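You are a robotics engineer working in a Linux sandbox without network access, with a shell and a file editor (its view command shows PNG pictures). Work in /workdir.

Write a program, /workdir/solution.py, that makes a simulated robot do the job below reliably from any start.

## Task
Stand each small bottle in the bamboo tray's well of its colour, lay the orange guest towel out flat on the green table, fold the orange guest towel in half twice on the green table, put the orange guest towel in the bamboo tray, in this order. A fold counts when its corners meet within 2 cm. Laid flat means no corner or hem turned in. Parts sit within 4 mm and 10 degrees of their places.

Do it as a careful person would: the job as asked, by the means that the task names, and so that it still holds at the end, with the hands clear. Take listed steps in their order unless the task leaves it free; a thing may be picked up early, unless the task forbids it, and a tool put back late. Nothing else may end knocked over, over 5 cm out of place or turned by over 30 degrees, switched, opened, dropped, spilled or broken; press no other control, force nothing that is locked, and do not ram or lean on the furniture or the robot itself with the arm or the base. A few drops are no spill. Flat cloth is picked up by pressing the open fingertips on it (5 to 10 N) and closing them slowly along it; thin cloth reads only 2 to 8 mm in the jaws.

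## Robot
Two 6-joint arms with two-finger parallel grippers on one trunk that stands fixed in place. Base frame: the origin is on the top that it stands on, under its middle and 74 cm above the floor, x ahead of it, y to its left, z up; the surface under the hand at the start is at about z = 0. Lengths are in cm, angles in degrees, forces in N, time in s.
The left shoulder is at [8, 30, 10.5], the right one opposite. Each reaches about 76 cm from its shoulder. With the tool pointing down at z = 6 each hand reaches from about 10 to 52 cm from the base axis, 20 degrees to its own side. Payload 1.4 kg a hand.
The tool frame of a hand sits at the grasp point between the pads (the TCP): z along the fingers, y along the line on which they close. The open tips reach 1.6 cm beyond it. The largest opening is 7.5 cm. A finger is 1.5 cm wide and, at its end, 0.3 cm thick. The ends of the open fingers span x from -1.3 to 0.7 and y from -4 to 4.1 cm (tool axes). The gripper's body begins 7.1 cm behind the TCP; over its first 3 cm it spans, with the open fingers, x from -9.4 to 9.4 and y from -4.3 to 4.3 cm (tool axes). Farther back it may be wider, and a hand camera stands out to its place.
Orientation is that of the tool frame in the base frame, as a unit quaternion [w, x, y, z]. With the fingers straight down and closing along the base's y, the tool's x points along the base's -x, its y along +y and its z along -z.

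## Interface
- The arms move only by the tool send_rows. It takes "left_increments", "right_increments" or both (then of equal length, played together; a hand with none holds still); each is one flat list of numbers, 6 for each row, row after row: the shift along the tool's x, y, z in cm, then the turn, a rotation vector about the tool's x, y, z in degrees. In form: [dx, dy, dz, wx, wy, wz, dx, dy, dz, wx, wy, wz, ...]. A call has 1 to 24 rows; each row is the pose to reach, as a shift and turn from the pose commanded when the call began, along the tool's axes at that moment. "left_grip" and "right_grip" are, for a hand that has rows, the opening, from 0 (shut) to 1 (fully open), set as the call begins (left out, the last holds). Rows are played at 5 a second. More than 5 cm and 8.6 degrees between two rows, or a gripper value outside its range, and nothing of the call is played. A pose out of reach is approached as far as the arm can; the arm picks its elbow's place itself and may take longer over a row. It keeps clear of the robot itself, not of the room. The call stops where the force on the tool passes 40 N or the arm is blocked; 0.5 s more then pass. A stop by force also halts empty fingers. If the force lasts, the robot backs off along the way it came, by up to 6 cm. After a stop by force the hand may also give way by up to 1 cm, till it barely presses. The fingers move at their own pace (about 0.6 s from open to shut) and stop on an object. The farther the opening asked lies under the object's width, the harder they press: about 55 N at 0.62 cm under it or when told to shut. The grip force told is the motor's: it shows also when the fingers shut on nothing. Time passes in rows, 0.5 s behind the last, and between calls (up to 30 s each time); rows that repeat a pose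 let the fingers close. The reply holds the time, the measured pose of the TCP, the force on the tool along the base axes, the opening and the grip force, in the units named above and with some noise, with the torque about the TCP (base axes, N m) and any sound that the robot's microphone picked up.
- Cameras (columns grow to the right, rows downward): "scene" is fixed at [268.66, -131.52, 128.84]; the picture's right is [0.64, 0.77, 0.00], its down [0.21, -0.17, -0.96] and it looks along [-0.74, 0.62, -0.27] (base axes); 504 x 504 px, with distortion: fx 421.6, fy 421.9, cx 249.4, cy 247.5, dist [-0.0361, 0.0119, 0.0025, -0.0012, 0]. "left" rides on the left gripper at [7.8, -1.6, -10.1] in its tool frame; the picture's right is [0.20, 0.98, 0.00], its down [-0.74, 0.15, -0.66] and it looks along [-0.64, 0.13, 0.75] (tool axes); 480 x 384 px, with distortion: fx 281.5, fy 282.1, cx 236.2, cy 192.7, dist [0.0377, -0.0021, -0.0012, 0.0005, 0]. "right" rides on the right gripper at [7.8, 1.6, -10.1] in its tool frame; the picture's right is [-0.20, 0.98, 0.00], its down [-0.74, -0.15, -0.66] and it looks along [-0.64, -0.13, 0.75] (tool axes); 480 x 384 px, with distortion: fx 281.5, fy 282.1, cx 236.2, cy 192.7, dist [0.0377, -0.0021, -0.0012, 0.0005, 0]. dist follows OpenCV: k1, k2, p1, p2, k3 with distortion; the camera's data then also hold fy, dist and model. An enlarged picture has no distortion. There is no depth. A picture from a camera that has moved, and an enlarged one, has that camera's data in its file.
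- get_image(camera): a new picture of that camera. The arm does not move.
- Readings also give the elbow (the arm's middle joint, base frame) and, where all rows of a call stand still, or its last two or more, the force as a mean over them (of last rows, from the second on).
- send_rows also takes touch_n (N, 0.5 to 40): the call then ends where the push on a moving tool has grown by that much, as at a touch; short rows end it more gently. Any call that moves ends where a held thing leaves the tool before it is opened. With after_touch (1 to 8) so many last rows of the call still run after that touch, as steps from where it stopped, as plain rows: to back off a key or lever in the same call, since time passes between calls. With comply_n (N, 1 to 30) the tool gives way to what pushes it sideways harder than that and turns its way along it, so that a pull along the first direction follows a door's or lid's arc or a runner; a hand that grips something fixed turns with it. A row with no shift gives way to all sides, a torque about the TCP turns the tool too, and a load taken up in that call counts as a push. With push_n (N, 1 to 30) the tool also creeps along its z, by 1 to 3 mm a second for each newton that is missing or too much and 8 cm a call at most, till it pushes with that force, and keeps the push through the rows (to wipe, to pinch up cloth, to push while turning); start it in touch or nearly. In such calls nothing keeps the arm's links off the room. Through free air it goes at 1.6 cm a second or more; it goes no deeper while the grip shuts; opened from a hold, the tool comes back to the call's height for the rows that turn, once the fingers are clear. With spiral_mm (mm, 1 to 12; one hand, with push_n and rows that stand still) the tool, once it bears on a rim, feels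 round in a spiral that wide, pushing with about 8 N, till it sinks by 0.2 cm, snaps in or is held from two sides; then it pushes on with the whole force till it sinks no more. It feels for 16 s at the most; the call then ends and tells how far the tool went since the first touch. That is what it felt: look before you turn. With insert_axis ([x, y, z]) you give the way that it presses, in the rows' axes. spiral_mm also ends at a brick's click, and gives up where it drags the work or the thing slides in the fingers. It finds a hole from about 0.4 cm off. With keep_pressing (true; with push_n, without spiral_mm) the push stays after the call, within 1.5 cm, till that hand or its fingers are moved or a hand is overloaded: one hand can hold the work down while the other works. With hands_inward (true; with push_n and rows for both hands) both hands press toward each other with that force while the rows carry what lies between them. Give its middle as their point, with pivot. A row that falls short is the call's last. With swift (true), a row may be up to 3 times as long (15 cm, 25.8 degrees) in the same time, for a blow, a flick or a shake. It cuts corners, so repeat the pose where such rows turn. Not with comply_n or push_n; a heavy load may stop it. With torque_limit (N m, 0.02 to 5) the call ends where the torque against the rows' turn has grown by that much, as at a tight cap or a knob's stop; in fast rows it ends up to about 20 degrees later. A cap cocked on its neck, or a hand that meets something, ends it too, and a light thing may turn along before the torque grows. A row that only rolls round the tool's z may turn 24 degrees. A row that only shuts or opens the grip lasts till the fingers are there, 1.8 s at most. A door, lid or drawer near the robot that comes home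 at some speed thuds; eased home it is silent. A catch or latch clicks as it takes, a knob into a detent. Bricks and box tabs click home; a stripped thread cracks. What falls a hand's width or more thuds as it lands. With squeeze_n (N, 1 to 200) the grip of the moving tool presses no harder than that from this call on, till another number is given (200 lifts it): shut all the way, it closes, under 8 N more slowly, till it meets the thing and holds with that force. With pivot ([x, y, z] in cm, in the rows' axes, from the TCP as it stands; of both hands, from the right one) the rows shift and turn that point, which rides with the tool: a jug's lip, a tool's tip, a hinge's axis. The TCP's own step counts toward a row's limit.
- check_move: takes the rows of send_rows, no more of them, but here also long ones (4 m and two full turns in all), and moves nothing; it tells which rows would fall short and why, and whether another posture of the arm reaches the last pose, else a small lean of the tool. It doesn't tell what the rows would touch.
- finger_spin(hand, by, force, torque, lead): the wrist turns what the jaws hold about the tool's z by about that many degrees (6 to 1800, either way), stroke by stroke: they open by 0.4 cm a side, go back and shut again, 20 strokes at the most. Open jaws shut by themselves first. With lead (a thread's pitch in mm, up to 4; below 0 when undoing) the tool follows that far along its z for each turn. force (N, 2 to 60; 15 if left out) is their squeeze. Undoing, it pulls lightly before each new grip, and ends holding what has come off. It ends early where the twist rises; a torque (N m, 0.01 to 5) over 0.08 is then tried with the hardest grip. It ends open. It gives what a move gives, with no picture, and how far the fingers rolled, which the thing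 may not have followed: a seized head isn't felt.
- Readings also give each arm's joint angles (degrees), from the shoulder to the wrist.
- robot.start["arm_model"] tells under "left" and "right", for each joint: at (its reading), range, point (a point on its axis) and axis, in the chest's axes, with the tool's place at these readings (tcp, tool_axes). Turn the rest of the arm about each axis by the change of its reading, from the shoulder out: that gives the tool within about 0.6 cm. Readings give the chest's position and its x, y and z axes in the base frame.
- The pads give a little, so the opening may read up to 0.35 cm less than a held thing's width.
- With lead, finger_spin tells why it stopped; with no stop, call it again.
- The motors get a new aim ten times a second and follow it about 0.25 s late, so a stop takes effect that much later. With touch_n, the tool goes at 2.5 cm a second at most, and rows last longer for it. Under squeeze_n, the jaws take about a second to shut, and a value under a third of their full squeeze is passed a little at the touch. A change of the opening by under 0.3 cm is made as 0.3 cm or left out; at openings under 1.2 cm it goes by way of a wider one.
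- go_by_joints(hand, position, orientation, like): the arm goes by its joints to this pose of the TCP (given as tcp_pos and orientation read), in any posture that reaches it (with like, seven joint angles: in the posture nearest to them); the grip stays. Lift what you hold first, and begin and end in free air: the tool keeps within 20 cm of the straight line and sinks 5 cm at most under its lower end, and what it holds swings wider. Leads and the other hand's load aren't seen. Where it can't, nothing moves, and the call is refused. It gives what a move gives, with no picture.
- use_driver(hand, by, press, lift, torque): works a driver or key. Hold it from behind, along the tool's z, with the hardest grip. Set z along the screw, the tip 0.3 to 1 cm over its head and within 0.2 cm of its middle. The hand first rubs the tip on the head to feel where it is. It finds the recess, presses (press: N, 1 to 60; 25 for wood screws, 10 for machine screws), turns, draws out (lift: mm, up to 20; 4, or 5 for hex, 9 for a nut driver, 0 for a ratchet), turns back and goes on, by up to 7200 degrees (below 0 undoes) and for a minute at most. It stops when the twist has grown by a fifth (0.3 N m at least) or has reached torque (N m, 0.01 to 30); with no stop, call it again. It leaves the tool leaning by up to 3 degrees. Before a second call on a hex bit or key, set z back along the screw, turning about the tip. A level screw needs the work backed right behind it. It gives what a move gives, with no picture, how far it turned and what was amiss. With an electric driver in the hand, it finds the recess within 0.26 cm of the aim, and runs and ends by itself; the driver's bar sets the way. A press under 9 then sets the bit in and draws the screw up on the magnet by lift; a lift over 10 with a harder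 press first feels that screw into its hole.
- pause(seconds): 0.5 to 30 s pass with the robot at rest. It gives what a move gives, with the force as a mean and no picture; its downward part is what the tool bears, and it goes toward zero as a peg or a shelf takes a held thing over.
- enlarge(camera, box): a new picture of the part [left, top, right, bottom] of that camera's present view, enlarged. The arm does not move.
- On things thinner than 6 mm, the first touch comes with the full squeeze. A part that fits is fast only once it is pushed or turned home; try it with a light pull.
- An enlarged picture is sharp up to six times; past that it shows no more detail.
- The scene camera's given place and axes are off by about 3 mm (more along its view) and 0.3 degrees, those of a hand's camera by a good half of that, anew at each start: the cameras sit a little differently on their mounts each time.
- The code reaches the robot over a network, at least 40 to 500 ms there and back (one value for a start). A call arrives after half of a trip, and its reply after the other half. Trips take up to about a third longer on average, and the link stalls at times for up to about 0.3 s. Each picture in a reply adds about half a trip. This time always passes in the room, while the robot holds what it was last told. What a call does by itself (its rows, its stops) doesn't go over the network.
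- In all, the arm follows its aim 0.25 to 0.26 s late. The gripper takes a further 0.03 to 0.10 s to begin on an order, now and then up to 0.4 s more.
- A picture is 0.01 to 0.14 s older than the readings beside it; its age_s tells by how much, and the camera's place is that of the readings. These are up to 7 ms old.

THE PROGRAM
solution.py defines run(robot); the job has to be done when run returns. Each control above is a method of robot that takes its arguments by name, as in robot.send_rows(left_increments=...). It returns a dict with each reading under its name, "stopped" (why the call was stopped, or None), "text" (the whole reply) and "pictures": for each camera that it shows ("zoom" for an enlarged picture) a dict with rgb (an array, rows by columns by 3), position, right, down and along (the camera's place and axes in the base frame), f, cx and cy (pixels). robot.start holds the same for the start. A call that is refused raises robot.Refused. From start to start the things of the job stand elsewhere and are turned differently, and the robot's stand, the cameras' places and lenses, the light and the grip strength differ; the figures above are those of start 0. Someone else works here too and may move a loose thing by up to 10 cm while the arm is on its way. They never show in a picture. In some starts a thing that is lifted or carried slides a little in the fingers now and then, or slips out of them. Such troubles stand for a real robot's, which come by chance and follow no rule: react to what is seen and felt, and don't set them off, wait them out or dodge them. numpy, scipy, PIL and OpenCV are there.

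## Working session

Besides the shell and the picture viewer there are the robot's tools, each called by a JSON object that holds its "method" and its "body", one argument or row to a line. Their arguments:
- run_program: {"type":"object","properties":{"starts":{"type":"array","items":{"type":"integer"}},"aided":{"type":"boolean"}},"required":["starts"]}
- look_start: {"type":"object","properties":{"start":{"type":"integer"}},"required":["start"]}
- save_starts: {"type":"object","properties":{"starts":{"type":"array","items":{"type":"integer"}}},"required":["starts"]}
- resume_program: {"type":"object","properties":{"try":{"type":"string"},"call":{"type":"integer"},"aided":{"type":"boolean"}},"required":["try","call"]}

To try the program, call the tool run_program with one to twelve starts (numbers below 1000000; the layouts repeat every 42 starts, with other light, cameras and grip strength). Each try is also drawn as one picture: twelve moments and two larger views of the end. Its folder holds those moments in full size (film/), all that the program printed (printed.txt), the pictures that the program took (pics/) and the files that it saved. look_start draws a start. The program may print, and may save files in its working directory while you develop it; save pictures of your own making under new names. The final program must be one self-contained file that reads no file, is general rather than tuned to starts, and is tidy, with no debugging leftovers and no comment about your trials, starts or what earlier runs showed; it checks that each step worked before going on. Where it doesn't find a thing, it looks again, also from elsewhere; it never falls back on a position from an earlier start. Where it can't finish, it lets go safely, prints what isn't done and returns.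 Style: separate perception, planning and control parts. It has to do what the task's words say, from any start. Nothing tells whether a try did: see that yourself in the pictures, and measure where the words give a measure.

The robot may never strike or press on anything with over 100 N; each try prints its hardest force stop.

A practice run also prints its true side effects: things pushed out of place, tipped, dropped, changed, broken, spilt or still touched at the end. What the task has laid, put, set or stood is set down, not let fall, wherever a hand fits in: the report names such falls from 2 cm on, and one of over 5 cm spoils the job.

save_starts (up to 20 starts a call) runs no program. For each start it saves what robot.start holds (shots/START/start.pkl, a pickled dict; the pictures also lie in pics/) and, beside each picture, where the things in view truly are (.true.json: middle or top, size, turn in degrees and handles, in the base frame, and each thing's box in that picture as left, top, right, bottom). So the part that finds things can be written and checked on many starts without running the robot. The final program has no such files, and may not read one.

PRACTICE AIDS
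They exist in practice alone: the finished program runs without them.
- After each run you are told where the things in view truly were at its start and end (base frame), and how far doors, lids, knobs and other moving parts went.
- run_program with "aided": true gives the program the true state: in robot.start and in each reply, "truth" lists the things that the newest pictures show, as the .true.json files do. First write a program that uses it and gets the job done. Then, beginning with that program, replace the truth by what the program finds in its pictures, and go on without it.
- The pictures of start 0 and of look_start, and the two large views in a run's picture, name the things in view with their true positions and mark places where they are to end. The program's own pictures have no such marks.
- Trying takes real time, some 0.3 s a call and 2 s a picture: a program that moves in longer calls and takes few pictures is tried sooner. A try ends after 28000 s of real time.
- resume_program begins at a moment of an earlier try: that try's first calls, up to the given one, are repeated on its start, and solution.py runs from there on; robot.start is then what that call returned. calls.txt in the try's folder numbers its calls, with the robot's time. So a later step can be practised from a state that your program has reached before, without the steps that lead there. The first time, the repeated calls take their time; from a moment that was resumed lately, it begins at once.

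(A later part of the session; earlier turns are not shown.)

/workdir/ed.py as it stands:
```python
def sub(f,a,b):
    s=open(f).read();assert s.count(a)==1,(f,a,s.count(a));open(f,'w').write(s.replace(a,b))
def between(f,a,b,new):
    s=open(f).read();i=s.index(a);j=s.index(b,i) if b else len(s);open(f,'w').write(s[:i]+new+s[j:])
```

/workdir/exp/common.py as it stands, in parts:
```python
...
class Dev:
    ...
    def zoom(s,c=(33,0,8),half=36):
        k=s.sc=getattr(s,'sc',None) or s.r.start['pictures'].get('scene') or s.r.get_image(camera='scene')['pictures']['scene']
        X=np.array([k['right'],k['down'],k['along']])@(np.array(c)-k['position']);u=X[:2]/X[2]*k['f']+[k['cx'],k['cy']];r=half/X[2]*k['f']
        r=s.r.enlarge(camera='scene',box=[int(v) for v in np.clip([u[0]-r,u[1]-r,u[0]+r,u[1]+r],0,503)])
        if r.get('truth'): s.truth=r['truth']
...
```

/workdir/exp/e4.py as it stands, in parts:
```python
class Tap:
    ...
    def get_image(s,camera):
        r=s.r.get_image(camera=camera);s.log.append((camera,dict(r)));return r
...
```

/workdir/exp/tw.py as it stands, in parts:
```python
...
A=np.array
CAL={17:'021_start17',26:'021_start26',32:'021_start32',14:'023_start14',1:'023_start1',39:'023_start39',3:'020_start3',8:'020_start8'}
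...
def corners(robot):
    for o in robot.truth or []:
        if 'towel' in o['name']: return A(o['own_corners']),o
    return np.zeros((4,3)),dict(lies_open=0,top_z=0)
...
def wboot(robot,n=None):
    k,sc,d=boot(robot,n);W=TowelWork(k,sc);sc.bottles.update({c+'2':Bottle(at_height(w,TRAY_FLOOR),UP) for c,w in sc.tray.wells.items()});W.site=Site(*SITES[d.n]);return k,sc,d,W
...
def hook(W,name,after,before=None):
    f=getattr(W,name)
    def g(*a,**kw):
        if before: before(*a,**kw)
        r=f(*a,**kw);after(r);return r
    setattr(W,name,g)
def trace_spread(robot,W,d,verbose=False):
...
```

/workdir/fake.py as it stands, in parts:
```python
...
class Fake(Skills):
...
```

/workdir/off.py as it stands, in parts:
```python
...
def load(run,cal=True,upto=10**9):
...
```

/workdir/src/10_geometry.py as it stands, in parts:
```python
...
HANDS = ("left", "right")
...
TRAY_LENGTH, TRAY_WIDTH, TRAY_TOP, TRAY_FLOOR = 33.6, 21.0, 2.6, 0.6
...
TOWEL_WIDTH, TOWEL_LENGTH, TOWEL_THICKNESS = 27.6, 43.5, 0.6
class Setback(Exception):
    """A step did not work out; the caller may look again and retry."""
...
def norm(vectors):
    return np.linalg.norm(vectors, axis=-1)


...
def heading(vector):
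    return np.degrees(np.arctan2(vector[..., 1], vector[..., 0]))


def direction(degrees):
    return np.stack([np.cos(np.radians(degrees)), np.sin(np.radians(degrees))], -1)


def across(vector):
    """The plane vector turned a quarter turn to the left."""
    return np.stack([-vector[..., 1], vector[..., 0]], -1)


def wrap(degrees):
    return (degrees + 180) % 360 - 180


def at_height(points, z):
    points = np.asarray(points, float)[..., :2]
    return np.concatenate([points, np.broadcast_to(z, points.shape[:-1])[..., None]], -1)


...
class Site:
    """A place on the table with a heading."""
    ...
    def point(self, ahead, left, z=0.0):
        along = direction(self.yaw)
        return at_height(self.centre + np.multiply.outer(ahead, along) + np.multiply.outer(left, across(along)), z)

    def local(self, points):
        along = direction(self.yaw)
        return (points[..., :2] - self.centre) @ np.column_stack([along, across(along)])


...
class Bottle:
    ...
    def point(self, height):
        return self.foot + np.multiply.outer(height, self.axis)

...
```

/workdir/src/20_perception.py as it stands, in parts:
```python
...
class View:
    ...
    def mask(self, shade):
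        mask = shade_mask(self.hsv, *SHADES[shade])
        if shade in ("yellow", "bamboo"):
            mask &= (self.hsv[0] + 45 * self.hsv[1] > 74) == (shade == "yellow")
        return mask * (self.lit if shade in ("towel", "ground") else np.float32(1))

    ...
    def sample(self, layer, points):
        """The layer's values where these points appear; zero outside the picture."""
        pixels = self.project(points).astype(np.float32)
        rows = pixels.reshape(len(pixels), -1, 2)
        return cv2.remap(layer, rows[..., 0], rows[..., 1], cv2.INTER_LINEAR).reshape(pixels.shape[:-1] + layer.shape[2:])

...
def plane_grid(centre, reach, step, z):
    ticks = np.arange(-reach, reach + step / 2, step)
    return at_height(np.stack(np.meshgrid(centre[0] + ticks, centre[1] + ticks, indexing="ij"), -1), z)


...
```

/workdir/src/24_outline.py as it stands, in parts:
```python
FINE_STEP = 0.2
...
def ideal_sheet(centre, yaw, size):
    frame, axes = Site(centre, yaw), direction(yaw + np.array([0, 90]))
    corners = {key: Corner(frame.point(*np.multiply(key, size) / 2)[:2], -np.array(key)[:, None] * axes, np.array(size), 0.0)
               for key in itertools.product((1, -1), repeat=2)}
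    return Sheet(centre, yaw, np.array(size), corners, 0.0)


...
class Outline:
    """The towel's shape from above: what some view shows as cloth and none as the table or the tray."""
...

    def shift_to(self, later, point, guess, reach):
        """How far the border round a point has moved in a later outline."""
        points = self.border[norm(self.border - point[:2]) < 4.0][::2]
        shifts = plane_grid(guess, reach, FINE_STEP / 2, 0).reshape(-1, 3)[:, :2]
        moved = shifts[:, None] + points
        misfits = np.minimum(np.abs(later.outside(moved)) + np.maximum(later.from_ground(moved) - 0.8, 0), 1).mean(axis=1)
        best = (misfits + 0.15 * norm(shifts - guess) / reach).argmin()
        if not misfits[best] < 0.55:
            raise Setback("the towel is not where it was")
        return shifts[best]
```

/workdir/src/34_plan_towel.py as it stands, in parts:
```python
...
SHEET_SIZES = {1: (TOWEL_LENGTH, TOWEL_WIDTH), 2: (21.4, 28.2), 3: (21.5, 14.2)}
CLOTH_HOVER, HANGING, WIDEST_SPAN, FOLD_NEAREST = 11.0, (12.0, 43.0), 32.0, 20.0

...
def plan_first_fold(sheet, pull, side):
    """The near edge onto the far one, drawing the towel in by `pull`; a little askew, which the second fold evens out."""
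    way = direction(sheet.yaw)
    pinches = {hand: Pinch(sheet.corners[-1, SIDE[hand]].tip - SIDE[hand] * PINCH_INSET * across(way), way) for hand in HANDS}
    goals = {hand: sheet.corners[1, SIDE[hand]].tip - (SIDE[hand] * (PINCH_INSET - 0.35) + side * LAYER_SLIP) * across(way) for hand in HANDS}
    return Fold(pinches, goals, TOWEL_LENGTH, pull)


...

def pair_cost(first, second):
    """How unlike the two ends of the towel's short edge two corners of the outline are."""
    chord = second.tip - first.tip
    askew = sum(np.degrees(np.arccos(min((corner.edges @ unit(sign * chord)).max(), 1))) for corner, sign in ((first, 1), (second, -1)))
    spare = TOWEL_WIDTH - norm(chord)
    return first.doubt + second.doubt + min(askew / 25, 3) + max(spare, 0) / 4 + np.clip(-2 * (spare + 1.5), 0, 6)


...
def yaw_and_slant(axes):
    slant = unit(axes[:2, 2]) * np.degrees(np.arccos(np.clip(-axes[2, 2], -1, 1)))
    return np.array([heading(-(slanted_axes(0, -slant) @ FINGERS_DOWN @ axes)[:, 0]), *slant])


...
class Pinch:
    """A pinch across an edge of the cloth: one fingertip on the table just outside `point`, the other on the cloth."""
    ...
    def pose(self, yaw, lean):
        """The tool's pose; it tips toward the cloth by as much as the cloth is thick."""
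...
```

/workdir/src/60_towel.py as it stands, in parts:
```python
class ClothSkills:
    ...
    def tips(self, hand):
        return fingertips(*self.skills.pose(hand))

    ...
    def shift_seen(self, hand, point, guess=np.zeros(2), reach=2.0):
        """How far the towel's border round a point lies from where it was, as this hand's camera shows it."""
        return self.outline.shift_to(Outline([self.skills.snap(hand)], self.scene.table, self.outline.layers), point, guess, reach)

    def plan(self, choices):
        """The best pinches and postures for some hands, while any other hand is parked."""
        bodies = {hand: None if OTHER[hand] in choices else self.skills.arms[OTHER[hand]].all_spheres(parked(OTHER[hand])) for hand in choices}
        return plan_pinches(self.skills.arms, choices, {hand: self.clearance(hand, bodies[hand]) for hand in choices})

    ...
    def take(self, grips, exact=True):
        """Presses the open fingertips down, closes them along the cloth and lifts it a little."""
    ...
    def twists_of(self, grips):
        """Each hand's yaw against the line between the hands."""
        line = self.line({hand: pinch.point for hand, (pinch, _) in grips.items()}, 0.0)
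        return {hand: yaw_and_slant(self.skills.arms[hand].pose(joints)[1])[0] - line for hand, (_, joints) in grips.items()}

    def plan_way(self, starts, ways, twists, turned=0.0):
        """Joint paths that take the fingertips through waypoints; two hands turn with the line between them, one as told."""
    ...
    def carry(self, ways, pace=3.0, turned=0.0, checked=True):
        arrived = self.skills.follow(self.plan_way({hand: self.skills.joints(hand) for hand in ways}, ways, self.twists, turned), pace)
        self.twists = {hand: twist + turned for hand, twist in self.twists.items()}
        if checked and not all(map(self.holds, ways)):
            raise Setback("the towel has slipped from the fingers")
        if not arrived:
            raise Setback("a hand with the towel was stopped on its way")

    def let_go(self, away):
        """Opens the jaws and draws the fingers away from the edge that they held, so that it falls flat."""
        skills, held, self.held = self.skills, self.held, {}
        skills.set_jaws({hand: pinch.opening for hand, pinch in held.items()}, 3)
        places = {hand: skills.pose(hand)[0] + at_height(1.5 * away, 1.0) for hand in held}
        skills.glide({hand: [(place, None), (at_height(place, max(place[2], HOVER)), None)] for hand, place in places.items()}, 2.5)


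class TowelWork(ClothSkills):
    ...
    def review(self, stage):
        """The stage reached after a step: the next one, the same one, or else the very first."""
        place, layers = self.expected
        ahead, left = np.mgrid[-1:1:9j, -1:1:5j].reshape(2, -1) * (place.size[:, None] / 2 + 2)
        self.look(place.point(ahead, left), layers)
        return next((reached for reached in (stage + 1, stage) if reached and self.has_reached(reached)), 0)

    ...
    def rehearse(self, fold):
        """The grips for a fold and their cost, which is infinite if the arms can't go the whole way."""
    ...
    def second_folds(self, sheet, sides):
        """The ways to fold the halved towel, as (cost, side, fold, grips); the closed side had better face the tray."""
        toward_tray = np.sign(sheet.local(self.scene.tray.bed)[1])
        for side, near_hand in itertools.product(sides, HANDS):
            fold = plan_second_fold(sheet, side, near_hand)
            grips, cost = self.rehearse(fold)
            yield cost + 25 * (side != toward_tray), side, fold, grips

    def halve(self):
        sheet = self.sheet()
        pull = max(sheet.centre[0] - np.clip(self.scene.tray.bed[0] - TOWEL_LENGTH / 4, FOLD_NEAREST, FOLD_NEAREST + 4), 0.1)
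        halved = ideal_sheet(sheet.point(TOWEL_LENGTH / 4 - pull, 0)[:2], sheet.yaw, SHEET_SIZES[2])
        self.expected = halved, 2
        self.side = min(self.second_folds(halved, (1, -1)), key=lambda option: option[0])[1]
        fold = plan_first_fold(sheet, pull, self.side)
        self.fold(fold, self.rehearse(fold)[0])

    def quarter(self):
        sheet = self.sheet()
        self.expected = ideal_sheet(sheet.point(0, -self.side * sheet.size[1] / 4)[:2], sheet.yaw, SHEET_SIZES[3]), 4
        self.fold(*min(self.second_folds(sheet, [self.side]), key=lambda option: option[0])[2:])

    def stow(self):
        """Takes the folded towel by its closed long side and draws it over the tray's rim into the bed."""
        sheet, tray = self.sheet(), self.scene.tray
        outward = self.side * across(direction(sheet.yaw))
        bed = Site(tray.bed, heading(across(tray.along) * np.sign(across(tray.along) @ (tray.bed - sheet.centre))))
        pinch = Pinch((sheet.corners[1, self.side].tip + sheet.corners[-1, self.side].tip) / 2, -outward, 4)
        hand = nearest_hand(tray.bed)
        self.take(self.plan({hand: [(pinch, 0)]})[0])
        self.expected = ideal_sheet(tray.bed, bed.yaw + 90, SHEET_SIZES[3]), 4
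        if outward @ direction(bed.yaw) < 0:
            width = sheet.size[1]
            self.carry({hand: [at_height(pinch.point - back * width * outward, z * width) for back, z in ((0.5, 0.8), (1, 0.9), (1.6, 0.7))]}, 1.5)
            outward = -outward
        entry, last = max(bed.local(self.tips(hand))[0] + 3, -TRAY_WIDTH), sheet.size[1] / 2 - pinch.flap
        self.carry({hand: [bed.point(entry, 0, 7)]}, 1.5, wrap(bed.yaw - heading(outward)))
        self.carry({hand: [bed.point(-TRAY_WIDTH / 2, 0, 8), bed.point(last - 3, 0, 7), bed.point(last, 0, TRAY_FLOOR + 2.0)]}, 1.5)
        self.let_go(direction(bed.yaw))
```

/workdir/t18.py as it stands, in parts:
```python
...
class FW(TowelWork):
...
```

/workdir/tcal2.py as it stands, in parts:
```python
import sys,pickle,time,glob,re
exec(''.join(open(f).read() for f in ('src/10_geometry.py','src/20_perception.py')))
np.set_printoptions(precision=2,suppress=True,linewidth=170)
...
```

View /workdir/view/m.png

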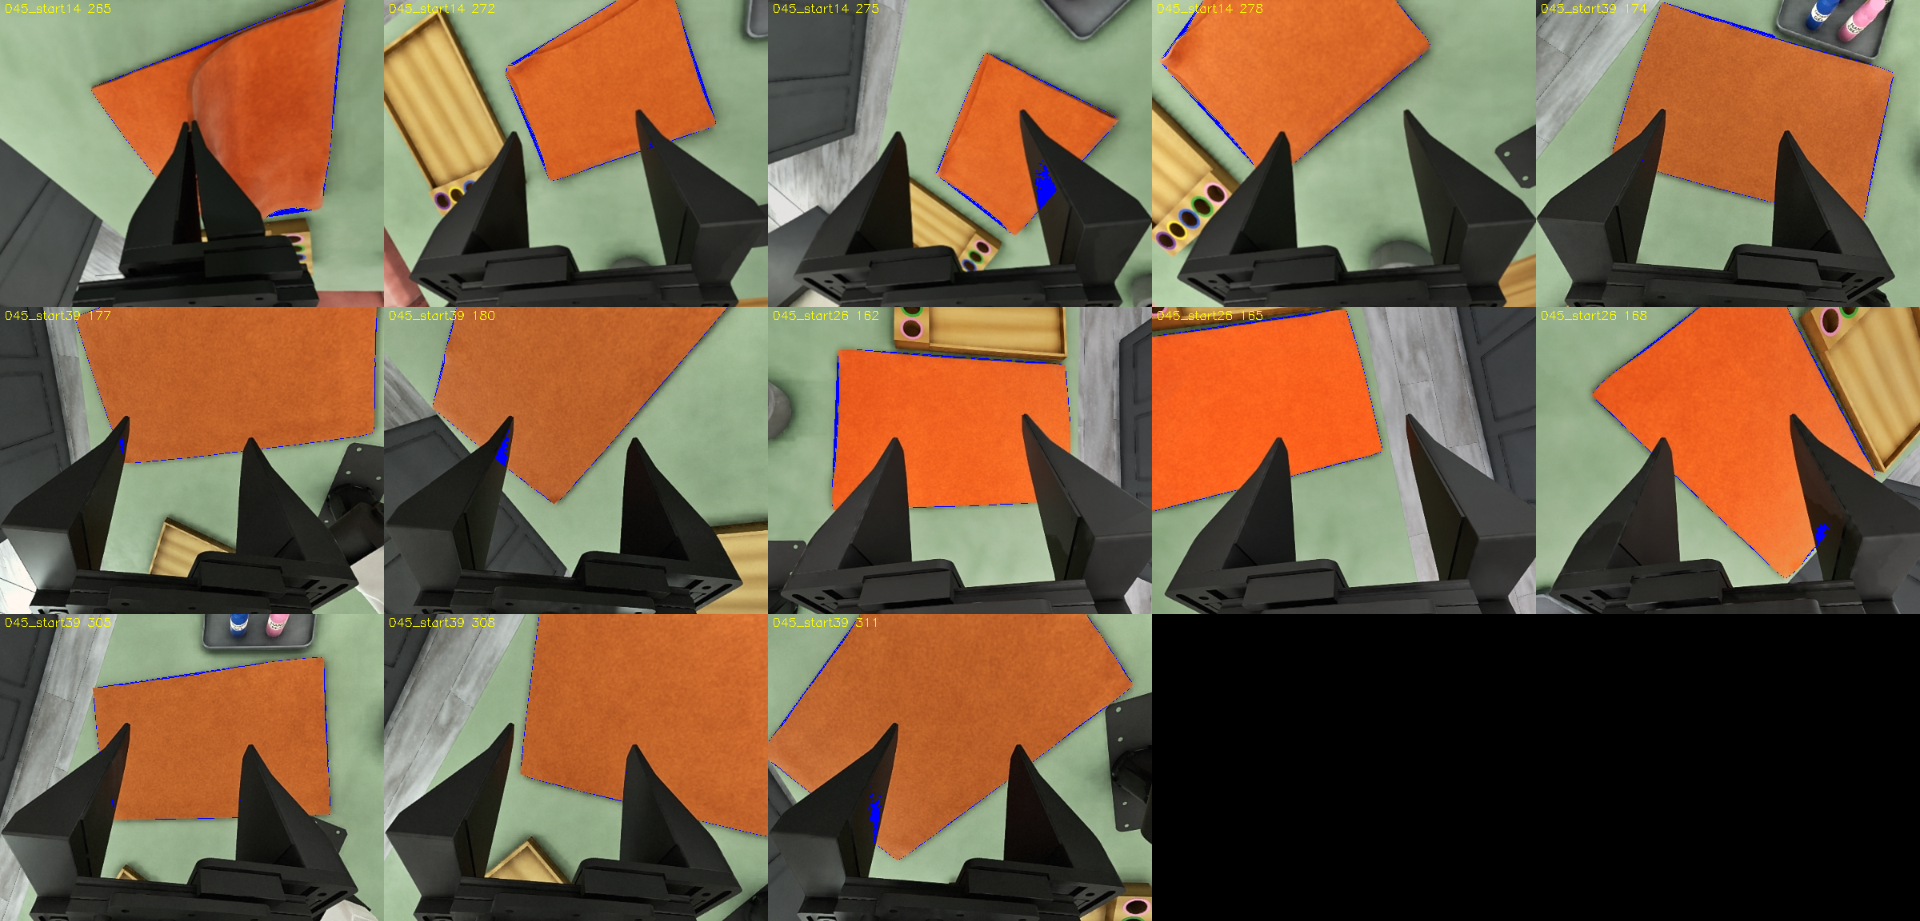

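```bash
cd /workdir; python3 - <<'E'
from ed import *
sub('src/20_perception.py','shade in ("towel", "ground")','shade in ("towel", "ground", "bamboo")')
E
cat fake.py t30.py; cat lay.py | head -40; cat src/50_survey.py
```

```text
"""kinematic stand-in for the robot, to test plans offline"""
from off import *
A=np.array
class Fake(Skills):
    def __init__(s,n=1):
        class R: pass
        r=R();r.start=pickle.load(open(f'/workdir/shots/{n}/start.pkl','rb'));super().__init__(r)
        s.q={h:PARKED+[25*SIDE[h],0,0,0,0,0] for h in HANDS};s.w=dict.fromkeys(HANDS,.4);s.log=[]
    def joints(s,h): return s.q[h]
    def width(s,h): return s.w[h]
    def follow(s,paths,pace=0,grips=None,**o):
        for h,p in paths.items(): s.q[h]=p[-1]
        s.log.append(paths);return True
    def play(s,rows,grips=None,**o): return s.follow(rows)
class NoScene:
    def blocks(s): return []
def rect(S,a,l,sa,sl):
    return Corner(S.point(a,l)[:2],A([-sa*direction(S.yaw),-sl*across(direction(S.yaw))]),A([30,28.]),0)
def rep(k,W,tag):
    P=k.log[-1];g=min(k.arms[h].clearance(P[h],[],k.arms[OTHER[h]].all_spheres(P[OTHER[h]] if OTHER[h] in P else k.q[OTHER[h]],3.6),3.6,floor=-1.5).min() for h in P)
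    print(tag,f'gap {g:.1f}',*(f'{h[0]} m {Arm.joint_margin(P[h]).min():.0f} dq {np.abs(np.diff(P[h],axis=0)).max():.0f} q {P[h][-1].round().astype(int)} ys {yaw_and_slant(k.pose(h)[1]).round().astype(int)}' for h in P))
_pc=plan_carrying
import builtins
def plan_carrying_dbg(arms,starts,tips,yaws,gaps):
    P=_pc(arms,starts,tips,yaws,gaps);G=gaps(P)
    for i in range(0,len(P),2): print(tips[i,:,2].round(),P[i].round().astype(int).tolist(),G[i].round(1))
    return P
def dbg(): _pc.__globals__['plan_carrying']=plan_carrying_dbg
from t18 import *
class Tr: 
    bed=A([40,30.]);along=A([1.,0])
class Sc(NoScene): tray=Tr()
for c,yaw,ty in (((35,0),0,30),((36.5,-5),-5,23),((34.5,-21.5),18,11),((38,-18),6,11),((31,13),21,58),((35,8),0,40)):
    site=Site(A(c,float),yaw);print(c,yaw);Tr.bed=A([40,ty*1.])
    k=Fake();W=FW(k,Sc());W.site=site;t=time.time();W.carry=lambda *a,**kw:TowelWork.carry(W,*a,**kw)
    S=ideal_sheet(site.centre,yaw,SHEET_SIZES[1])
    for step in (W.halve,W.quarter,W.stow):
        W.sheet=lambda:S;k.w=dict.fromkeys(HANDS,.4)
        try: step();print('  ',step.__name__,'ok',W.side,round(time.time()-t))
        except Setback as e: print('  ',step.__name__,e)
        S=W.expected[0];k.q={h:parked(h) for h in HANDS};W.held={}
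import json,glob,numpy as np,cv2
def layout(s):
    T=[]
    for c in ('scene','left','right'): T+=json.load(open(f'/workdir/shots/{s}/pics/000_{c}.true.json'))['things']
    g=lambda n,k='centre':next((o for o in T if o['name']==n and k in o),None)
    tw=g('orange guest towel');
    return dict(table=np.array(tw['centre'][:2])-[12.5,-2.4],bam=g('bamboo tray'),grey=g('small grey tray'),towel=tw,bottles={o['name']:o for o in T if 'bottle' in o['name']})
def rect(c,w,l,yaw):
    a=np.radians(yaw);u=np.array([np.cos(a),np.sin(a)]);v=np.array([-u[1],u[0]]);c=np.array(c[:2])
    return np.array([c+u*w/2*i+v*l/2*j for i,j in((-1,-1),(1,-1),(1,1),(-1,1))])
if __name__=='__main__':
    from scipy import ndimage
    ims=[]
    for s in range(42):
        L=layout(s);k=2.5
        px=lambda P:np.round(np.c_[(85-np.array(P)[:,1])*k,(66-np.array(P)[:,0])*k]).astype(np.int32)
        im=np.full((int(82*k),int(165*k),3),40,np.uint8)
        cv2.fillPoly(im,[px(rect(L['table'],69,119,0))],(139,174,150))
        for o,col in((L['bam'],(60,140,200)),(L['grey'],(90,90,90))):
            if o: cv2.fillPoly(im,[px(rect(o['centre'],*o['size'][:2],o['yaw']))],col)
        for y in(30,-30): cv2.fillPoly(im,[px(rect((6,y),7,20,0))],(0,0,0))
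        cv2.circle(im,tuple(px([[0,0]])[0]),int(4.5*k),(0,0,0),-1)
        free=(im==(139,174,150)).all(2);D=ndimage.distance_transform_edt(free)/k
        best={}
        for yaw in range(-90,90,5):
            K=np.zeros((141,141),np.uint8);P=rect((0,0),44.4,30,yaw);cv2.fillPoly(K,[np.round(np.c_[70-P[:,1]*k,70-P[:,0]*k]).astype(np.int32)],1)
            E=cv2.erode(D.astype(np.float32),K,borderValue=0);
            yy=85-np.arange(E.shape[1])/k;E[:,np.abs(yy)>28]=0
            i=np.unravel_index(E.argmax(),E.shape);best[yaw]=(E[i],66-i[0]/k,85-i[1]/k)
        y=max(best,key=lambda y:best[y][0]);
        cv2.polylines(im,[px(rect(best[y][1:],44.4,30,y))],True,(0,60,255),1);cv2.putText(im,f'{s} c{best[y][0]:.1f} y{y} c0 {best[0][0]:.1f} c90 {best[-90][0]:.1f}',(2,12),0,.45,(255,255,255),1);ims.append(im[...,::-1])
    from mont import mont
    mont([cv2.resize(i,None,fx=.8,fy=.8,interpolation=cv2.INTER_AREA) for i in ims],5,'view/m.png')

# ======================================================================================
# The job
# ======================================================================================


def persist(step, attempts, recover=None):
    """Runs a step until it works out, with a recovery before each new attempt."""
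    for attempt in range(attempts):
        try:
            if attempt and recover:
                recover()
            return step()
        except Setback as setback:
            if attempt == attempts - 1:
                raise
            print(f"Trying again: {setback}.")


class Scene:
    """What the robot knows of the table, and the looking that keeps it up to date."""

    def __init__(self, skills):
        self.skills = skills
        self.table = self.tray = None
        self.bottles = {}

    def blocks(self, without=None):
        bottles = [bottle.block() for colour, bottle in self.bottles.items() if colour != without]
        clutter = self.table.clutter
        if without is not None and not self.bottles[without].stands:
            clutter = clutter.without(self.bottles[without].block(), 5.5)
        return [clutter, self.tray.block] + bottles

    def is_seated(self, colour):
        bottle = self.bottles[colour]
        return bottle.stands and norm(bottle.foot - at_height(self.tray.wells[colour], TRAY_FLOOR)) < 0.9

    def cover(self, hand, cells, most, distances=(35, 60)):
        """Views by one hand that together show as many of these points as they can."""
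        joints, shown, fineness = self.skills.viewpoints(hand, cells, distances, 45)
        shown &= fineness > 0.3
        views = []
        while len(views) < most and shown.sum(axis=1).max(initial=0) > len(cells) / 80:
            best = (shown.sum(axis=1) / len(cells) - joint_distance(joints, self.skills.joints(hand)) / 6000).argmax()
            views.append(self.skills.view_from(hand, joints[best]))
            shown = shown & ~shown[best]
        return views

    def scan(self):
        """Views of the whole workspace, each arm covering its own side."""
        views = []
        for hand in HANDS:
            cells = at_height(np.mgrid[6:66:4, -8:72:4].reshape(2, -1).T * [1, SIDE[hand]], 0)
            views += self.cover(hand, cells[norm(cells - self.skills.arms[hand].base) > 14], 5)
            self.skills.park(hand)
        return views

    def study(self, hand, places, count, distances, steepness):
        """Views of some points from very different postures."""
        joints, shown, _ = self.skills.viewpoints(hand, places, distances, steepness)
        if not shown.any():
            return []
        share = shown.mean(axis=1)
        postures = diverse(joints[share >= 0.8 * share.max()], count, self.skills.joints(hand))
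        return [self.skills.view_from(hand, posture) for posture in postures]

    def survey(self):
        """Finds the wells and the bottles, calibrates both arms on them and maps the table."""
        arms = list(self.skills.arms.values())
        scan = self.scan()
        sightings = [sighting for view in scan for sighting in sight_landmarks(view)]
        places = agreed_places(sightings)
        groups = [np.array([place for name, place in places.items() if name[0] == kind]) for kind in ("well", "cap")]
        if not all(len(group) for group in groups):
            raise Setback("the wells or the bottles are not to be seen")
        for hand in HANDS:
            near, far = sorted(groups, key=lambda group: -SIDE[hand] * group[:, 1].mean())
            views = self.study(hand, near, 9, (18, 40), 45) + self.study(hand, far, 2, (28, 50), 35)
            sightings += [sighting for view in views for sighting in sight_landmarks(view)]
            self.skills.park(hand)
        places, misses = calibrate(arms, sightings)
        if np.mean(misses < 3) < 0.8 or len(places) < 2 * len(COLOURS):
            raise Setback("the views of the wells and the bottles do not agree")
        self.bottles = {colour: bottle_under(places["cap", colour]) for colour in COLOURS}
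        self.tray = Tray({colour: places["well", colour] for colour in COLOURS}, scan)
        self.table = TableMap(scan)

    def sight_wells(self, views, reach):
        """Pairs of where a well was and where its ring, or the bottle in it, shows now."""
        pairs = []
        for view, (colour, well) in itertools.product(views, self.tray.wells.items()):
            seen = find_well(view, colour, well, reach, 0.45)
            if seen is None and self.is_seated(colour):
                seen = find_cap(view, colour, TRAY_FLOOR + BOTTLE_HEIGHT, well, reach + 1)
            if seen is not None:
                pairs.append((well[:2], seen[:2]))
        return np.array(pairs).reshape(-1, 2, 2)

    def find_tray(self):
        """Looks for the row of wells again; bottles that stand in it have moved with it."""
        seated = [colour for colour in COLOURS if self.is_seated(colour)]
        for spread in (5, 12):
            wells = np.array(list(self.tray.wells.values()))
            hand = nearest_hand(wells.mean(axis=0))
            around = (wells[[0, -1], None] + at_height(spread * direction(np.arange(0, 360, 90)), 0)).reshape(-1, 3)
            views = self.study(hand, np.vstack([wells, around]), 3, (22, 45), 50)
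            self.skills.park(hand)
            move = fit_plane_move(self.sight_wells(views, 13))
            if move is not None:
                self.tray = Tray({colour: at_height(move(well), TRAY_TOP) for colour, well in self.tray.wells.items()}, views)
                self.bottles.update({colour: Bottle(at_height(self.tray.wells[colour], TRAY_FLOOR), UP) for colour in seated})
                return
        raise Setback("the wells are not to be seen")

    def find_bottle(self, colour, scan):
        """Looks for a bottle where it last was, then wherever its colour shows."""
        last = self.bottles[colour].point(GRIP_HEIGHT)
        patches = [place for view in scan for place in view.patches(colour, 3.0, 25)]
        places = [last] + sorted(patches, key=lambda place: norm(place - last))
        for _ in range(4):
            if not places:
                break
            place, hand = places[0], nearest_hand(places[0])
            targets = np.vstack([plane_grid(place, 4, 4, z).reshape(-1, 3) for z in (0, BOTTLE_HEIGHT)])
            views = self.study(hand, targets, 4, (20, 36), 58)
            self.skills.park(hand)
            bottle = views and (find_standing_bottle(views, colour, place) or find_lying_bottle(views, colour, place))
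            if bottle:
                self.bottles[colour] = bottle
                return
            places = [other for other in places if norm((other - place)[:2]) > 6]
        raise Setback(f"the {colour} bottle is not to be seen")

    def review(self):
        """Maps the table anew and looks for the tray and for each bottle that is not where it was."""
        scan = self.scan()
        self.table = TableMap(scan)
        self.find_tray()
        for colour, bottle in self.bottles.items():
            caps = [find_cap(view, colour, bottle.cap[2], bottle.cap, 2.0) for view in scan if bottle.stands]
            if not self.is_seated(colour) and not any(cap is not None and norm(cap - bottle.cap) < 0.5 for cap in caps):
                self.find_bottle(colour, scan)

    def map_middle(self):
        """Maps the table between the arms anew, with second looks at what has not shown."""
        views, cells = [], at_height(np.mgrid[8:64:2, -50:51:2].reshape(2, -1).T, 0)
        cells = cells[(self.table.inside(cells) > -1) | (cells[:, 0] < 30)]
        for most in (3, 2, 1):
            for hand in HANDS:
                own = cells[cells[:, 1] * SIDE[hand] > -4]
                if len(own) > 5:
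                    views += self.cover(hand, own, most)
                    self.skills.park(hand)
            self.table = TableMap(views)
            cells = self.table.unseen[::5]
            cells = cells[(cells[:, 0] > 13) & (np.abs(cells[:, 1]) < 45) & (self.tray.side_distance(cells) > 0)]
        return views
```

```bash
cd /workdir; cat t18.py | head -30; python3 lay.py; cat > t35.py <<'E'
from t18 import *
class Tr: 
    bed=A([40,30.]);along=A([1.,0])
class Sc(NoScene): tray=Tr()
k=Fake();W=FW(k,Sc())
for x in (30,34,38):
  for y in (-22,-12,-3,6,14):
    row=f'x{x} y{y:4d} '
    for yaw in (-20,0,20):
        S=ideal_sheet(A([x,y],float),yaw,SHEET_SIZES[2]);row+=f'| yaw{yaw:3d} '
        for cost,side,fold,grips in W.second_folds(S,(1,-1)):
            cost-=25*(side!=1);row+=f'{cost:4.0f}' if cost<999 else '   -'
    print(row,flush=True)
E
time python3 t35.py
```

```text
from fake import *
class FW(TowelWork):
    def shift_seen(s,hand,point,guess=np.zeros(2),reach=2): return guess
    def tension(s): return 0 if s.span()<25.5 else 10
    def carry(s,ways,*a,**k):
        super().carry(ways,*a,**k);rep(s.skills,s,'   ')
def sheet(S,size): return Sheet(S.centre,S.yaw,A(size),{(e,sd):rect(S,e*size[0]/2,sd*size[1]/2,e,sd) for e in(1,-1) for sd in (1,-1)},0)
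if __name__=='__main__':
  for c,yaw in [((36,0),0),((36,-7),-3),((37,-10),-9),((39,-18),0),((35,15),0)]:
    k=Fake();W=FW(k,NoScene());S=W.site=Site(A(c,float),yaw);t=time.time();print(c,yaw)
    try:
        G,cost=W.plan_pair(rect(S,10,14,1,1),rect(S,10,-14,1,-1));print('cost',cost)
        W.take(G);rep(k,W,'pinch')
        W.stretch(12)
        W.lay(24.6,TOWEL_LENGTH/2+2)
    except Setback as e: print(e)
    try:
        k.park('left');k.park('right');k.w=dict.fromkeys(HANDS,.4)
        W.fold_length(sheet(S,(43.5,27.6)))
    except Setback as e: print(e)
    print(time.time()-t)
x30 y -22 | yaw-20   11   -   -   -| yaw  0   28  17   -   -| yaw 20   26  10   -   -
x30 y -12 | yaw-20   18   -  49   -| yaw  0   29  22   -   -| yaw 20    -  10   -   -
x30 y  -3 | yaw-20    -   -  12  28| yaw  0    -  25  27   -| yaw 20   27   9   -   -
x30 y   6 | yaw-20    -   -   9  42| yaw  0    -   -  21  27| yaw 20    -  18   -  18
x30 y  14 | yaw-20    -   -  10  24| yaw  0    -   -  27  26| yaw 20    -   -   -  15
x34 y -22 | yaw-20   14   -   -   -| yaw  0   28  27   -   -| yaw 20   29  10   -   -
x34 y -12 | yaw-20    -   -   -   -| yaw  0    -  27   -   -| yaw 20   26   9   -   -
x34 y  -3 | yaw-20    -   -  14   -| yaw  0    -  25  27   -| yaw 20    -  10   -   -
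x34 y   6 | yaw-20    -   -   9  29| yaw  0    -   -  28   -| yaw 20    -  24   -  29
x34 y  14 | yaw-20    -   -   9  25| yaw  0    -   -   -   -| yaw 20    -   -   -  26
x38 y -22 | yaw-20   25   -   -   -| yaw  0    -  27   -   -| yaw 20    -  12   -   -
x38 y -12 | yaw-20    -   -  27   -| yaw  0    -   -   -   -| yaw 20   29   9   -   -
x38 y  -3 | yaw-20    -   -  19   -| yaw  0    -  27   -   -| yaw 20    -  11   -   -
x38 y   6 | yaw-20    -   -  10   -| yaw  0    -   -   -   -| yaw 20    -  24   -   -
x38 y  14 | yaw-20    -   -   9  27| yaw  0    -   -   -   -| yaw 20    -   -   -  26
real	1m31.791s
user	2m52.328s
sys	0m1.667s
```

View /workdir/view/m.png

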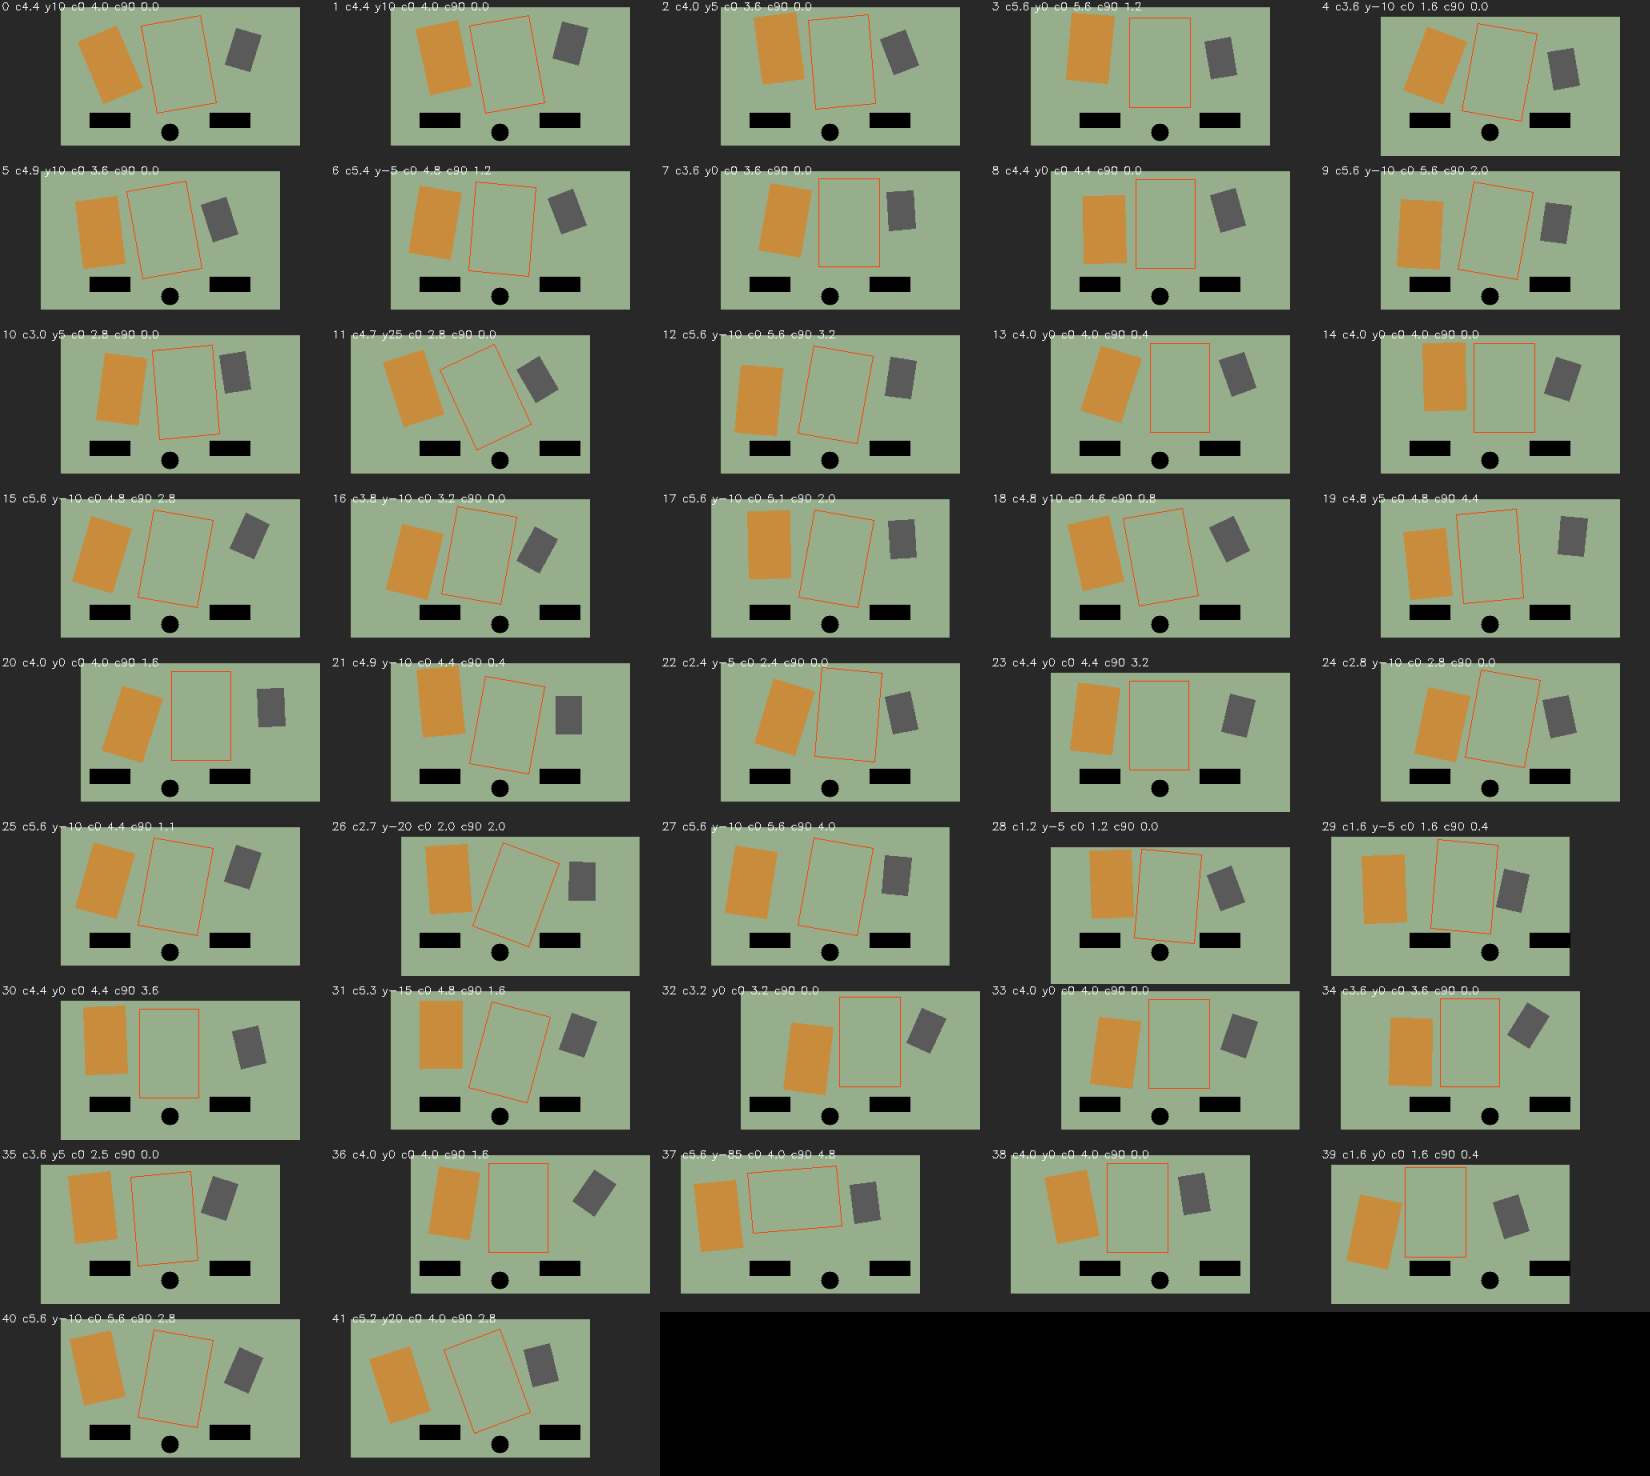

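```bash
cd /workdir; cat > t35.py <<'E'
from t18 import *
class Tr: 
    bed=A([40,30.]);along=A([1.,0])
class Sc(NoScene): tray=Tr()
k=Fake();W=FW(k,Sc())
for x in eval(sys.argv[1]):
  for y in (-22,-14,-7,0,7,14):
    row=f'x{x} y{y:4d} '
    for yaw in (-10,0,10):
        S=ideal_sheet(A([x,y],float),yaw,SHEET_SIZES[2]);row+=f'| yaw{yaw:3d} '
        for cost,side,fold,grips in W.second_folds(S,(1,-1)):
            cost-=25*(side!=1);row+=f'{cost:4.0f}' if cost<999 else '   -'
    print(row,flush=True)
E
export OMP_NUM_THREADS=1 OPENBLAS_NUM_THREADS=1; python3 t35.py 24,27 > /tmp/a & python3 t35.py 30,33 > /tmp/b; wait; cat /tmp/a /tmp/b; sed -n 1,40p src/32_plan_bottles.py
```

```text
x24 y -22 | yaw-10   18   -   -   -| yaw  0    -  13   -   -| yaw 10    -  10   -   -
x24 y -14 | yaw-10   17  32   -   -| yaw  0   42  51   -   -| yaw 10   57  48   -   -
x24 y  -7 | yaw-10   16  20   -   -| yaw  0   62  16   -   -| yaw 10    -  16   -   -
x24 y   0 | yaw-10   39  29  13  33| yaw  0    -  13  13   -| yaw 10   37  13  30  38
x24 y   7 | yaw-10    -   -  14   -| yaw  0    -   -  16  48| yaw 10    -   -  20  16
x24 y  14 | yaw-10    -   -  29  56| yaw  0    -   -  50  44| yaw 10    -   -  40  15
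x27 y -22 | yaw-10   15  26   -   -| yaw  0   16  18   -   -| yaw 10    -  10   -   -
x27 y -14 | yaw-10   17  25   -   -| yaw  0   27  22   -   -| yaw 10    -  15   -   -
x27 y  -7 | yaw-10   20  25   -   -| yaw  0   29  15   -   -| yaw 10    -  14   -   -
x27 y   0 | yaw-10    -  28  14  26| yaw  0   34  20  20  34| yaw 10   27  14  28   -
x27 y   7 | yaw-10    -   -  14  54| yaw  0    -   -  15  27| yaw 10    -   -  27  20
x27 y  14 | yaw-10    -   -  13   -| yaw  0    -   -  22  27| yaw 10    -   -  28  17
x30 y -22 | yaw-10   19  27   -   -| yaw  0   28  17   -   -| yaw 10   27  11   -   -
x30 y -14 | yaw-10   15  26   -   -| yaw  0   29  26   -   -| yaw 10   27  14   -   -
x30 y  -7 | yaw-10    -  26  27   -| yaw  0   29  18   -   -| yaw 10   28  15   -   -
x30 y   0 | yaw-10    -   -  16  27| yaw  0    -  25   -   -| yaw 10   28  16   -   -
x30 y   7 | yaw-10    -   -  15  26| yaw  0    -   -  19  27| yaw 10    -  25  28   -
x30 y  14 | yaw-10    -   -  13  25| yaw  0    -   -  27  26| yaw 10    -   -  28  15
x33 y -22 | yaw-10    -  28   -   -| yaw  0   28  26   -   -| yaw 10   27  13   -   -
x33 y -14 | yaw-10   21  27   -   -| yaw  0    -  27   -   -| yaw 10   27  12   -   -
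x33 y  -7 | yaw-10    -   -  27   -| yaw  0    -  26   -   -| yaw 10   28  19   -   -
x33 y   0 | yaw-10    -   -  24   -| yaw  0    -   -   -   -| yaw 10    -  24   -   -
x33 y   7 | yaw-10    -   -  19  26| yaw  0    -   -  28   -| yaw 10    -   -   -   -
x33 y  14 | yaw-10    -   -  12  26| yaw  0    -   -  29  27| yaw 10    -   -  28  21


BOTTLE_OPENING, GRIP_HEIGHT, EASY_REACH = 4.8, 5.7, 46.0


def bottle_spheres(held):
    return [[*held.point(height), BOTTLE_RADIUS] for height in (1.4, 3.4, 5.4)]


def bottle_in_hand(bottle, place, axes):
    """The bottle in the tool frame, once the jaws have centred it between them."""
    axis = unit(bottle.axis @ axes * [1, 0, 1])
    return Bottle((bottle.point(GRIP_HEIGHT) - place) @ axes * [1, 0, 1] - GRIP_HEIGHT * axis, axis)


def upright_poses(held, foot, yaws):
    """The tool poses, one for each yaw, in which the held bottle stands on this point."""
    axes = tool_axes(yaws, -np.degrees(np.arctan2(held.axis[0], -held.axis[2])))
    return foot - axes @ held.foot, axes


def rated_postures(arm, places, axes, clearance):
    """The joints for several tool poses, and the cost of each: infinite if out of reach or not clear of things."""
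    joints = arm.solve(places, axes)
    hover = arm.reach(at_height(places, HOVER), axes)
    margins = np.minimum(arm.joint_margin(joints), arm.joint_margin(arm.solve(places + UP, axes)))
    gaps = np.minimum(clearance(joints), clearance(hover))
    costs = np.abs(joints[:, 5]) / 20 + 30 * np.maximum(1.5 - gaps, 0) + np.maximum(10 - margins, 0) / 2
    costs += np.maximum(LOADED_SHOULDER - hover[:, 1], 0)
    costs[(margins < 2) | (gaps < 0.1) | (arm.joint_margin(hover) < 1.5)] = np.inf
    return joints, costs


def best_posture(arm, places, axes, clearance, extra_costs):
    joints, costs = rated_postures(arm, places, axes, clearance)
    if costs.min() == np.inf:
        raise Setback(f"the {arm.hand} hand can't get there")
    return joints[(costs + extra_costs).argmin()]
```

```bash
cd /workdir; python3 - <<'E'
from ed import *
f='src/60_towel.py'
sub(f,'''        """How far the towel's border round a point lies from where it was, as this hand's camera shows it."""
        return self.outline.shift_to(Outline([self.skills.snap(hand)], self.scene.table, self.outline.layers), point, guess, reach)
''','''        """How far the towel's border round a point lies from where it was, if this hand's camera shows it."""
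        view = self.skills.snap(hand)
        if view.sample(view.lit, at_height(self.outline.border_near(point) + guess, TOWEL_THICKNESS)).mean() < 0.6:
            return guess
        return self.outline.shift_to(Outline([view], self.scene.table, self.outline.layers), point, guess, reach)
''')
sub('src/24_outline.py','''    def shift_to(self, later, point, guess, reach):
        """How far the border round a point has moved in a later outline."""
        points = self.border[norm(self.border - point[:2]) < 4.0][::2]
        shifts = plane_grid(guess, reach, FINE_STEP / 2, 0).reshape(-1, 3)[:, :2]
        moved = shifts[:, None] + points
''','''    def border_near(self, point):
        distances = norm(self.border - point[:2])
        return self.border[distances < distances.min() + 4.0][::2]

    def shift_to(self, later, point, guess, reach):
        """How far the border round a point has moved in a later outline."""
        shifts = plane_grid(guess, reach, FINE_STEP / 2, 0).reshape(-1, 3)[:, :2]
        moved = shifts[:, None] + self.border_near(point)
''')
s=open(f).read();a=s.index("    def halve(self):");b=s.index("    def quarter(self):")
s=s[:a]+'''    def halve(self):
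        """Folds the towel and draws it in to where the second fold is easiest."""
        sheet, options = self.sheet(), []
        for ahead in FOLDED_AHEAD:
            pull = max(sheet.point(TOWEL_LENGTH / 4, 0)[0] - ahead, 0.1)
            halved = ideal_sheet(sheet.point(TOWEL_LENGTH / 4 - pull, 0)[:2], sheet.yaw, SHEET_SIZES[2])
            cost, side = min(option[:2] for option in self.second_folds(halved, (1, -1)))
            fold = plan_first_fold(sheet, pull, side)
            grips, effort = self.rehearse(fold)
            options.append((cost + effort + pull / 2, halved, side, fold, grips))
        _, halved, self.side, fold, grips = min(options, key=lambda option: option[0])
        self.expected = halved, 2
        self.fold(fold, grips)

'''+s[b:]
a=s.index("    def stow(self):")
s=s[:a]+'''    def stow(self):
        """Hangs the folded towel from its closed long side and trails it over the tray's rim into the bed."""
        sheet, tray = self.sheet(), self.scene.tray
        outward = self.side * across(direction(sheet.yaw))
        bed = Site(tray.bed, heading(across(tray.along) * np.sign(across(tray.along) @ (tray.bed - sheet.centre))))
        pinch = Pinch((sheet.corners[1, self.side].tip + sheet.corners[-1, self.side].tip) / 2, -outward, 4)
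        self.expected = ideal_sheet(tray.bed, bed.yaw + 90, SHEET_SIZES[3]), 4
        parts, turned = plan_stowing(pinch, bed), wrap(2 * (bed.yaw - heading(outward))) / 2
        hand, grips = self.choose_carrier(pinch, parts, turned)
        self.take(grips)
        self.carry({hand: parts[0]}, 1.5, turned)
        self.carry({hand: parts[1]}, 1.5)
        self.let_go(direction(bed.yaw))

    def choose_carrier(self, pinch, parts, turned):
        for hand in HANDS:
            grips = self.plan({hand: [(pinch, 0)]})[0]
            if grips is not None:
                try:
                    self.plan_way({hand: grips[hand][1]}, {hand: sum(parts, [])}, self.twists_of(grips), turned)
                    return hand, grips
                except Setback:
                    continue
        raise Setback("neither hand can take the towel to the tray")
'''
open(f,'w').write(s)
sub(f,"yield cost + 25 * (side != toward_tray), side, fold, grips","yield cost + 5 * (side != toward_tray), side, fold, grips")
f='src/34_plan_towel.py'
sub(f,"CLOTH_HOVER, HANGING, WIDEST_SPAN, FOLD_NEAREST = 11.0, (12.0, 43.0), 32.0, 20.0","CLOTH_HOVER, HANGING, WIDEST_SPAN, FOLDED_AHEAD = 11.0, (12.0, 43.0), 32.0, (27.0, 30.0, 33.0)")
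sub(f,"def pair_cost(",'''def plan_stowing(pinch, bed):
    """Waypoints that hang the folded towel beside the tray, and those that lay it in; `bed` is headed across the tray."""
    width = SHEET_SIZES[3][1]
    hanging, entry = width + 2, -TRAY_WIDTH / 2 - 3
    lifted = at_height(pinch.point + pinch.inward * width / 2, hanging)
    return ([lifted, bed.point(entry, 0, hanging)],
            [bed.point(entry + 3, 0, width - 2), bed.point(-2, 0, 8), bed.point(2, 0, 6), bed.point(width / 2 - pinch.flap, 0, TRAY_FLOOR + 2.0)])


def pair_cost(''')
E
cat > exp/e22.py <<'E'
def which(robot):
    k=robot.get_image(camera='scene')['pictures']['scene']
    for n in CAL:
        st=pickle.load(open(f'/workdir/shots/{n}/start.pkl','rb'))
        if norm(A(st['pictures']['scene']['position'])-k['position'])<0.01: return n
def phases(robot,W,d):
    k=W.skills;st={}
    def snap(tag):
        S=st['S'];d.zoom(c=(*W.expected[0].centre,4),half=24);C,_=corners(robot)
        f=lambda P:' '.join('(%.1f %.1f %.1f)'%(*S.local(p),p[2]) for p in P)
        print(f'   {tag} {robot.n} C',f(C),'|',f([W.tips(h) for h in st['h']]),flush=True)
    def begin(grips,**kw): st['S']=W.sheet();st['h']=list(grips);snap('pre  ');print('   pinch',*(st['S'].local(p.point).round(1) for p,q in grips.values()),*(yaw_and_slant(k.arms[h].pose(q)[1]).round() for h,(p,q) in grips.items()))
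    hook(W,'take',lambda r:snap('taken'),begin);hook(W,'carry',lambda r:snap('carry'));hook(W,'let_go',lambda r:snap('open '))
@guarded
def run(robot):
    k,sc,d,W=wboot(robot,which(robot));trace_spread(robot,W,d);phases(robot,W,d)
    W.site=Site(*{1:(A([36,-2.5]),0),8:(A([36,-1.5]),0),3:(A([36.5,0]),0),14:(A([37.5,-4.5]),0),26:(A([33.5,-1.5]),0),17:(A([35,0.]),0)}[d.n])
    W.expected=ideal_sheet(W.site.centre,W.site.yaw,SHEET_SIZES[1]),1
    stage=W.review(0)
    for step in (W.halve,W.quarter,W.stow):
        step();stage=W.review(stage)
    print('DONE')
E
./build.sh exp/common.py exp/tw.py exp/e22.py; python3 t30.py 2>&1 | grep -v '^    '
```

```text
(35, 0) 0
   halve ok 1 11
   quarter ok 1 12
   stow ok 1 13
(36.5, -5) -5
   halve ok 1 10
   quarter ok 1 13
   stow ok 1 13
(34.5, -21.5) 18
   halve ok 1 6
   quarter ok 1 8
   stow ok 1 8
(38, -18) 6
   halve ok 1 13
   quarter ok 1 15
   stow ok 1 16
(31, 13) 21
   halve the hands can't get at the towel
   quarter ok -1 6
   stow ok -1 6
(35, 8) 0
   halve the hands can't get at the towel
   quarter ok -1 8
   stow ok -1 8
```

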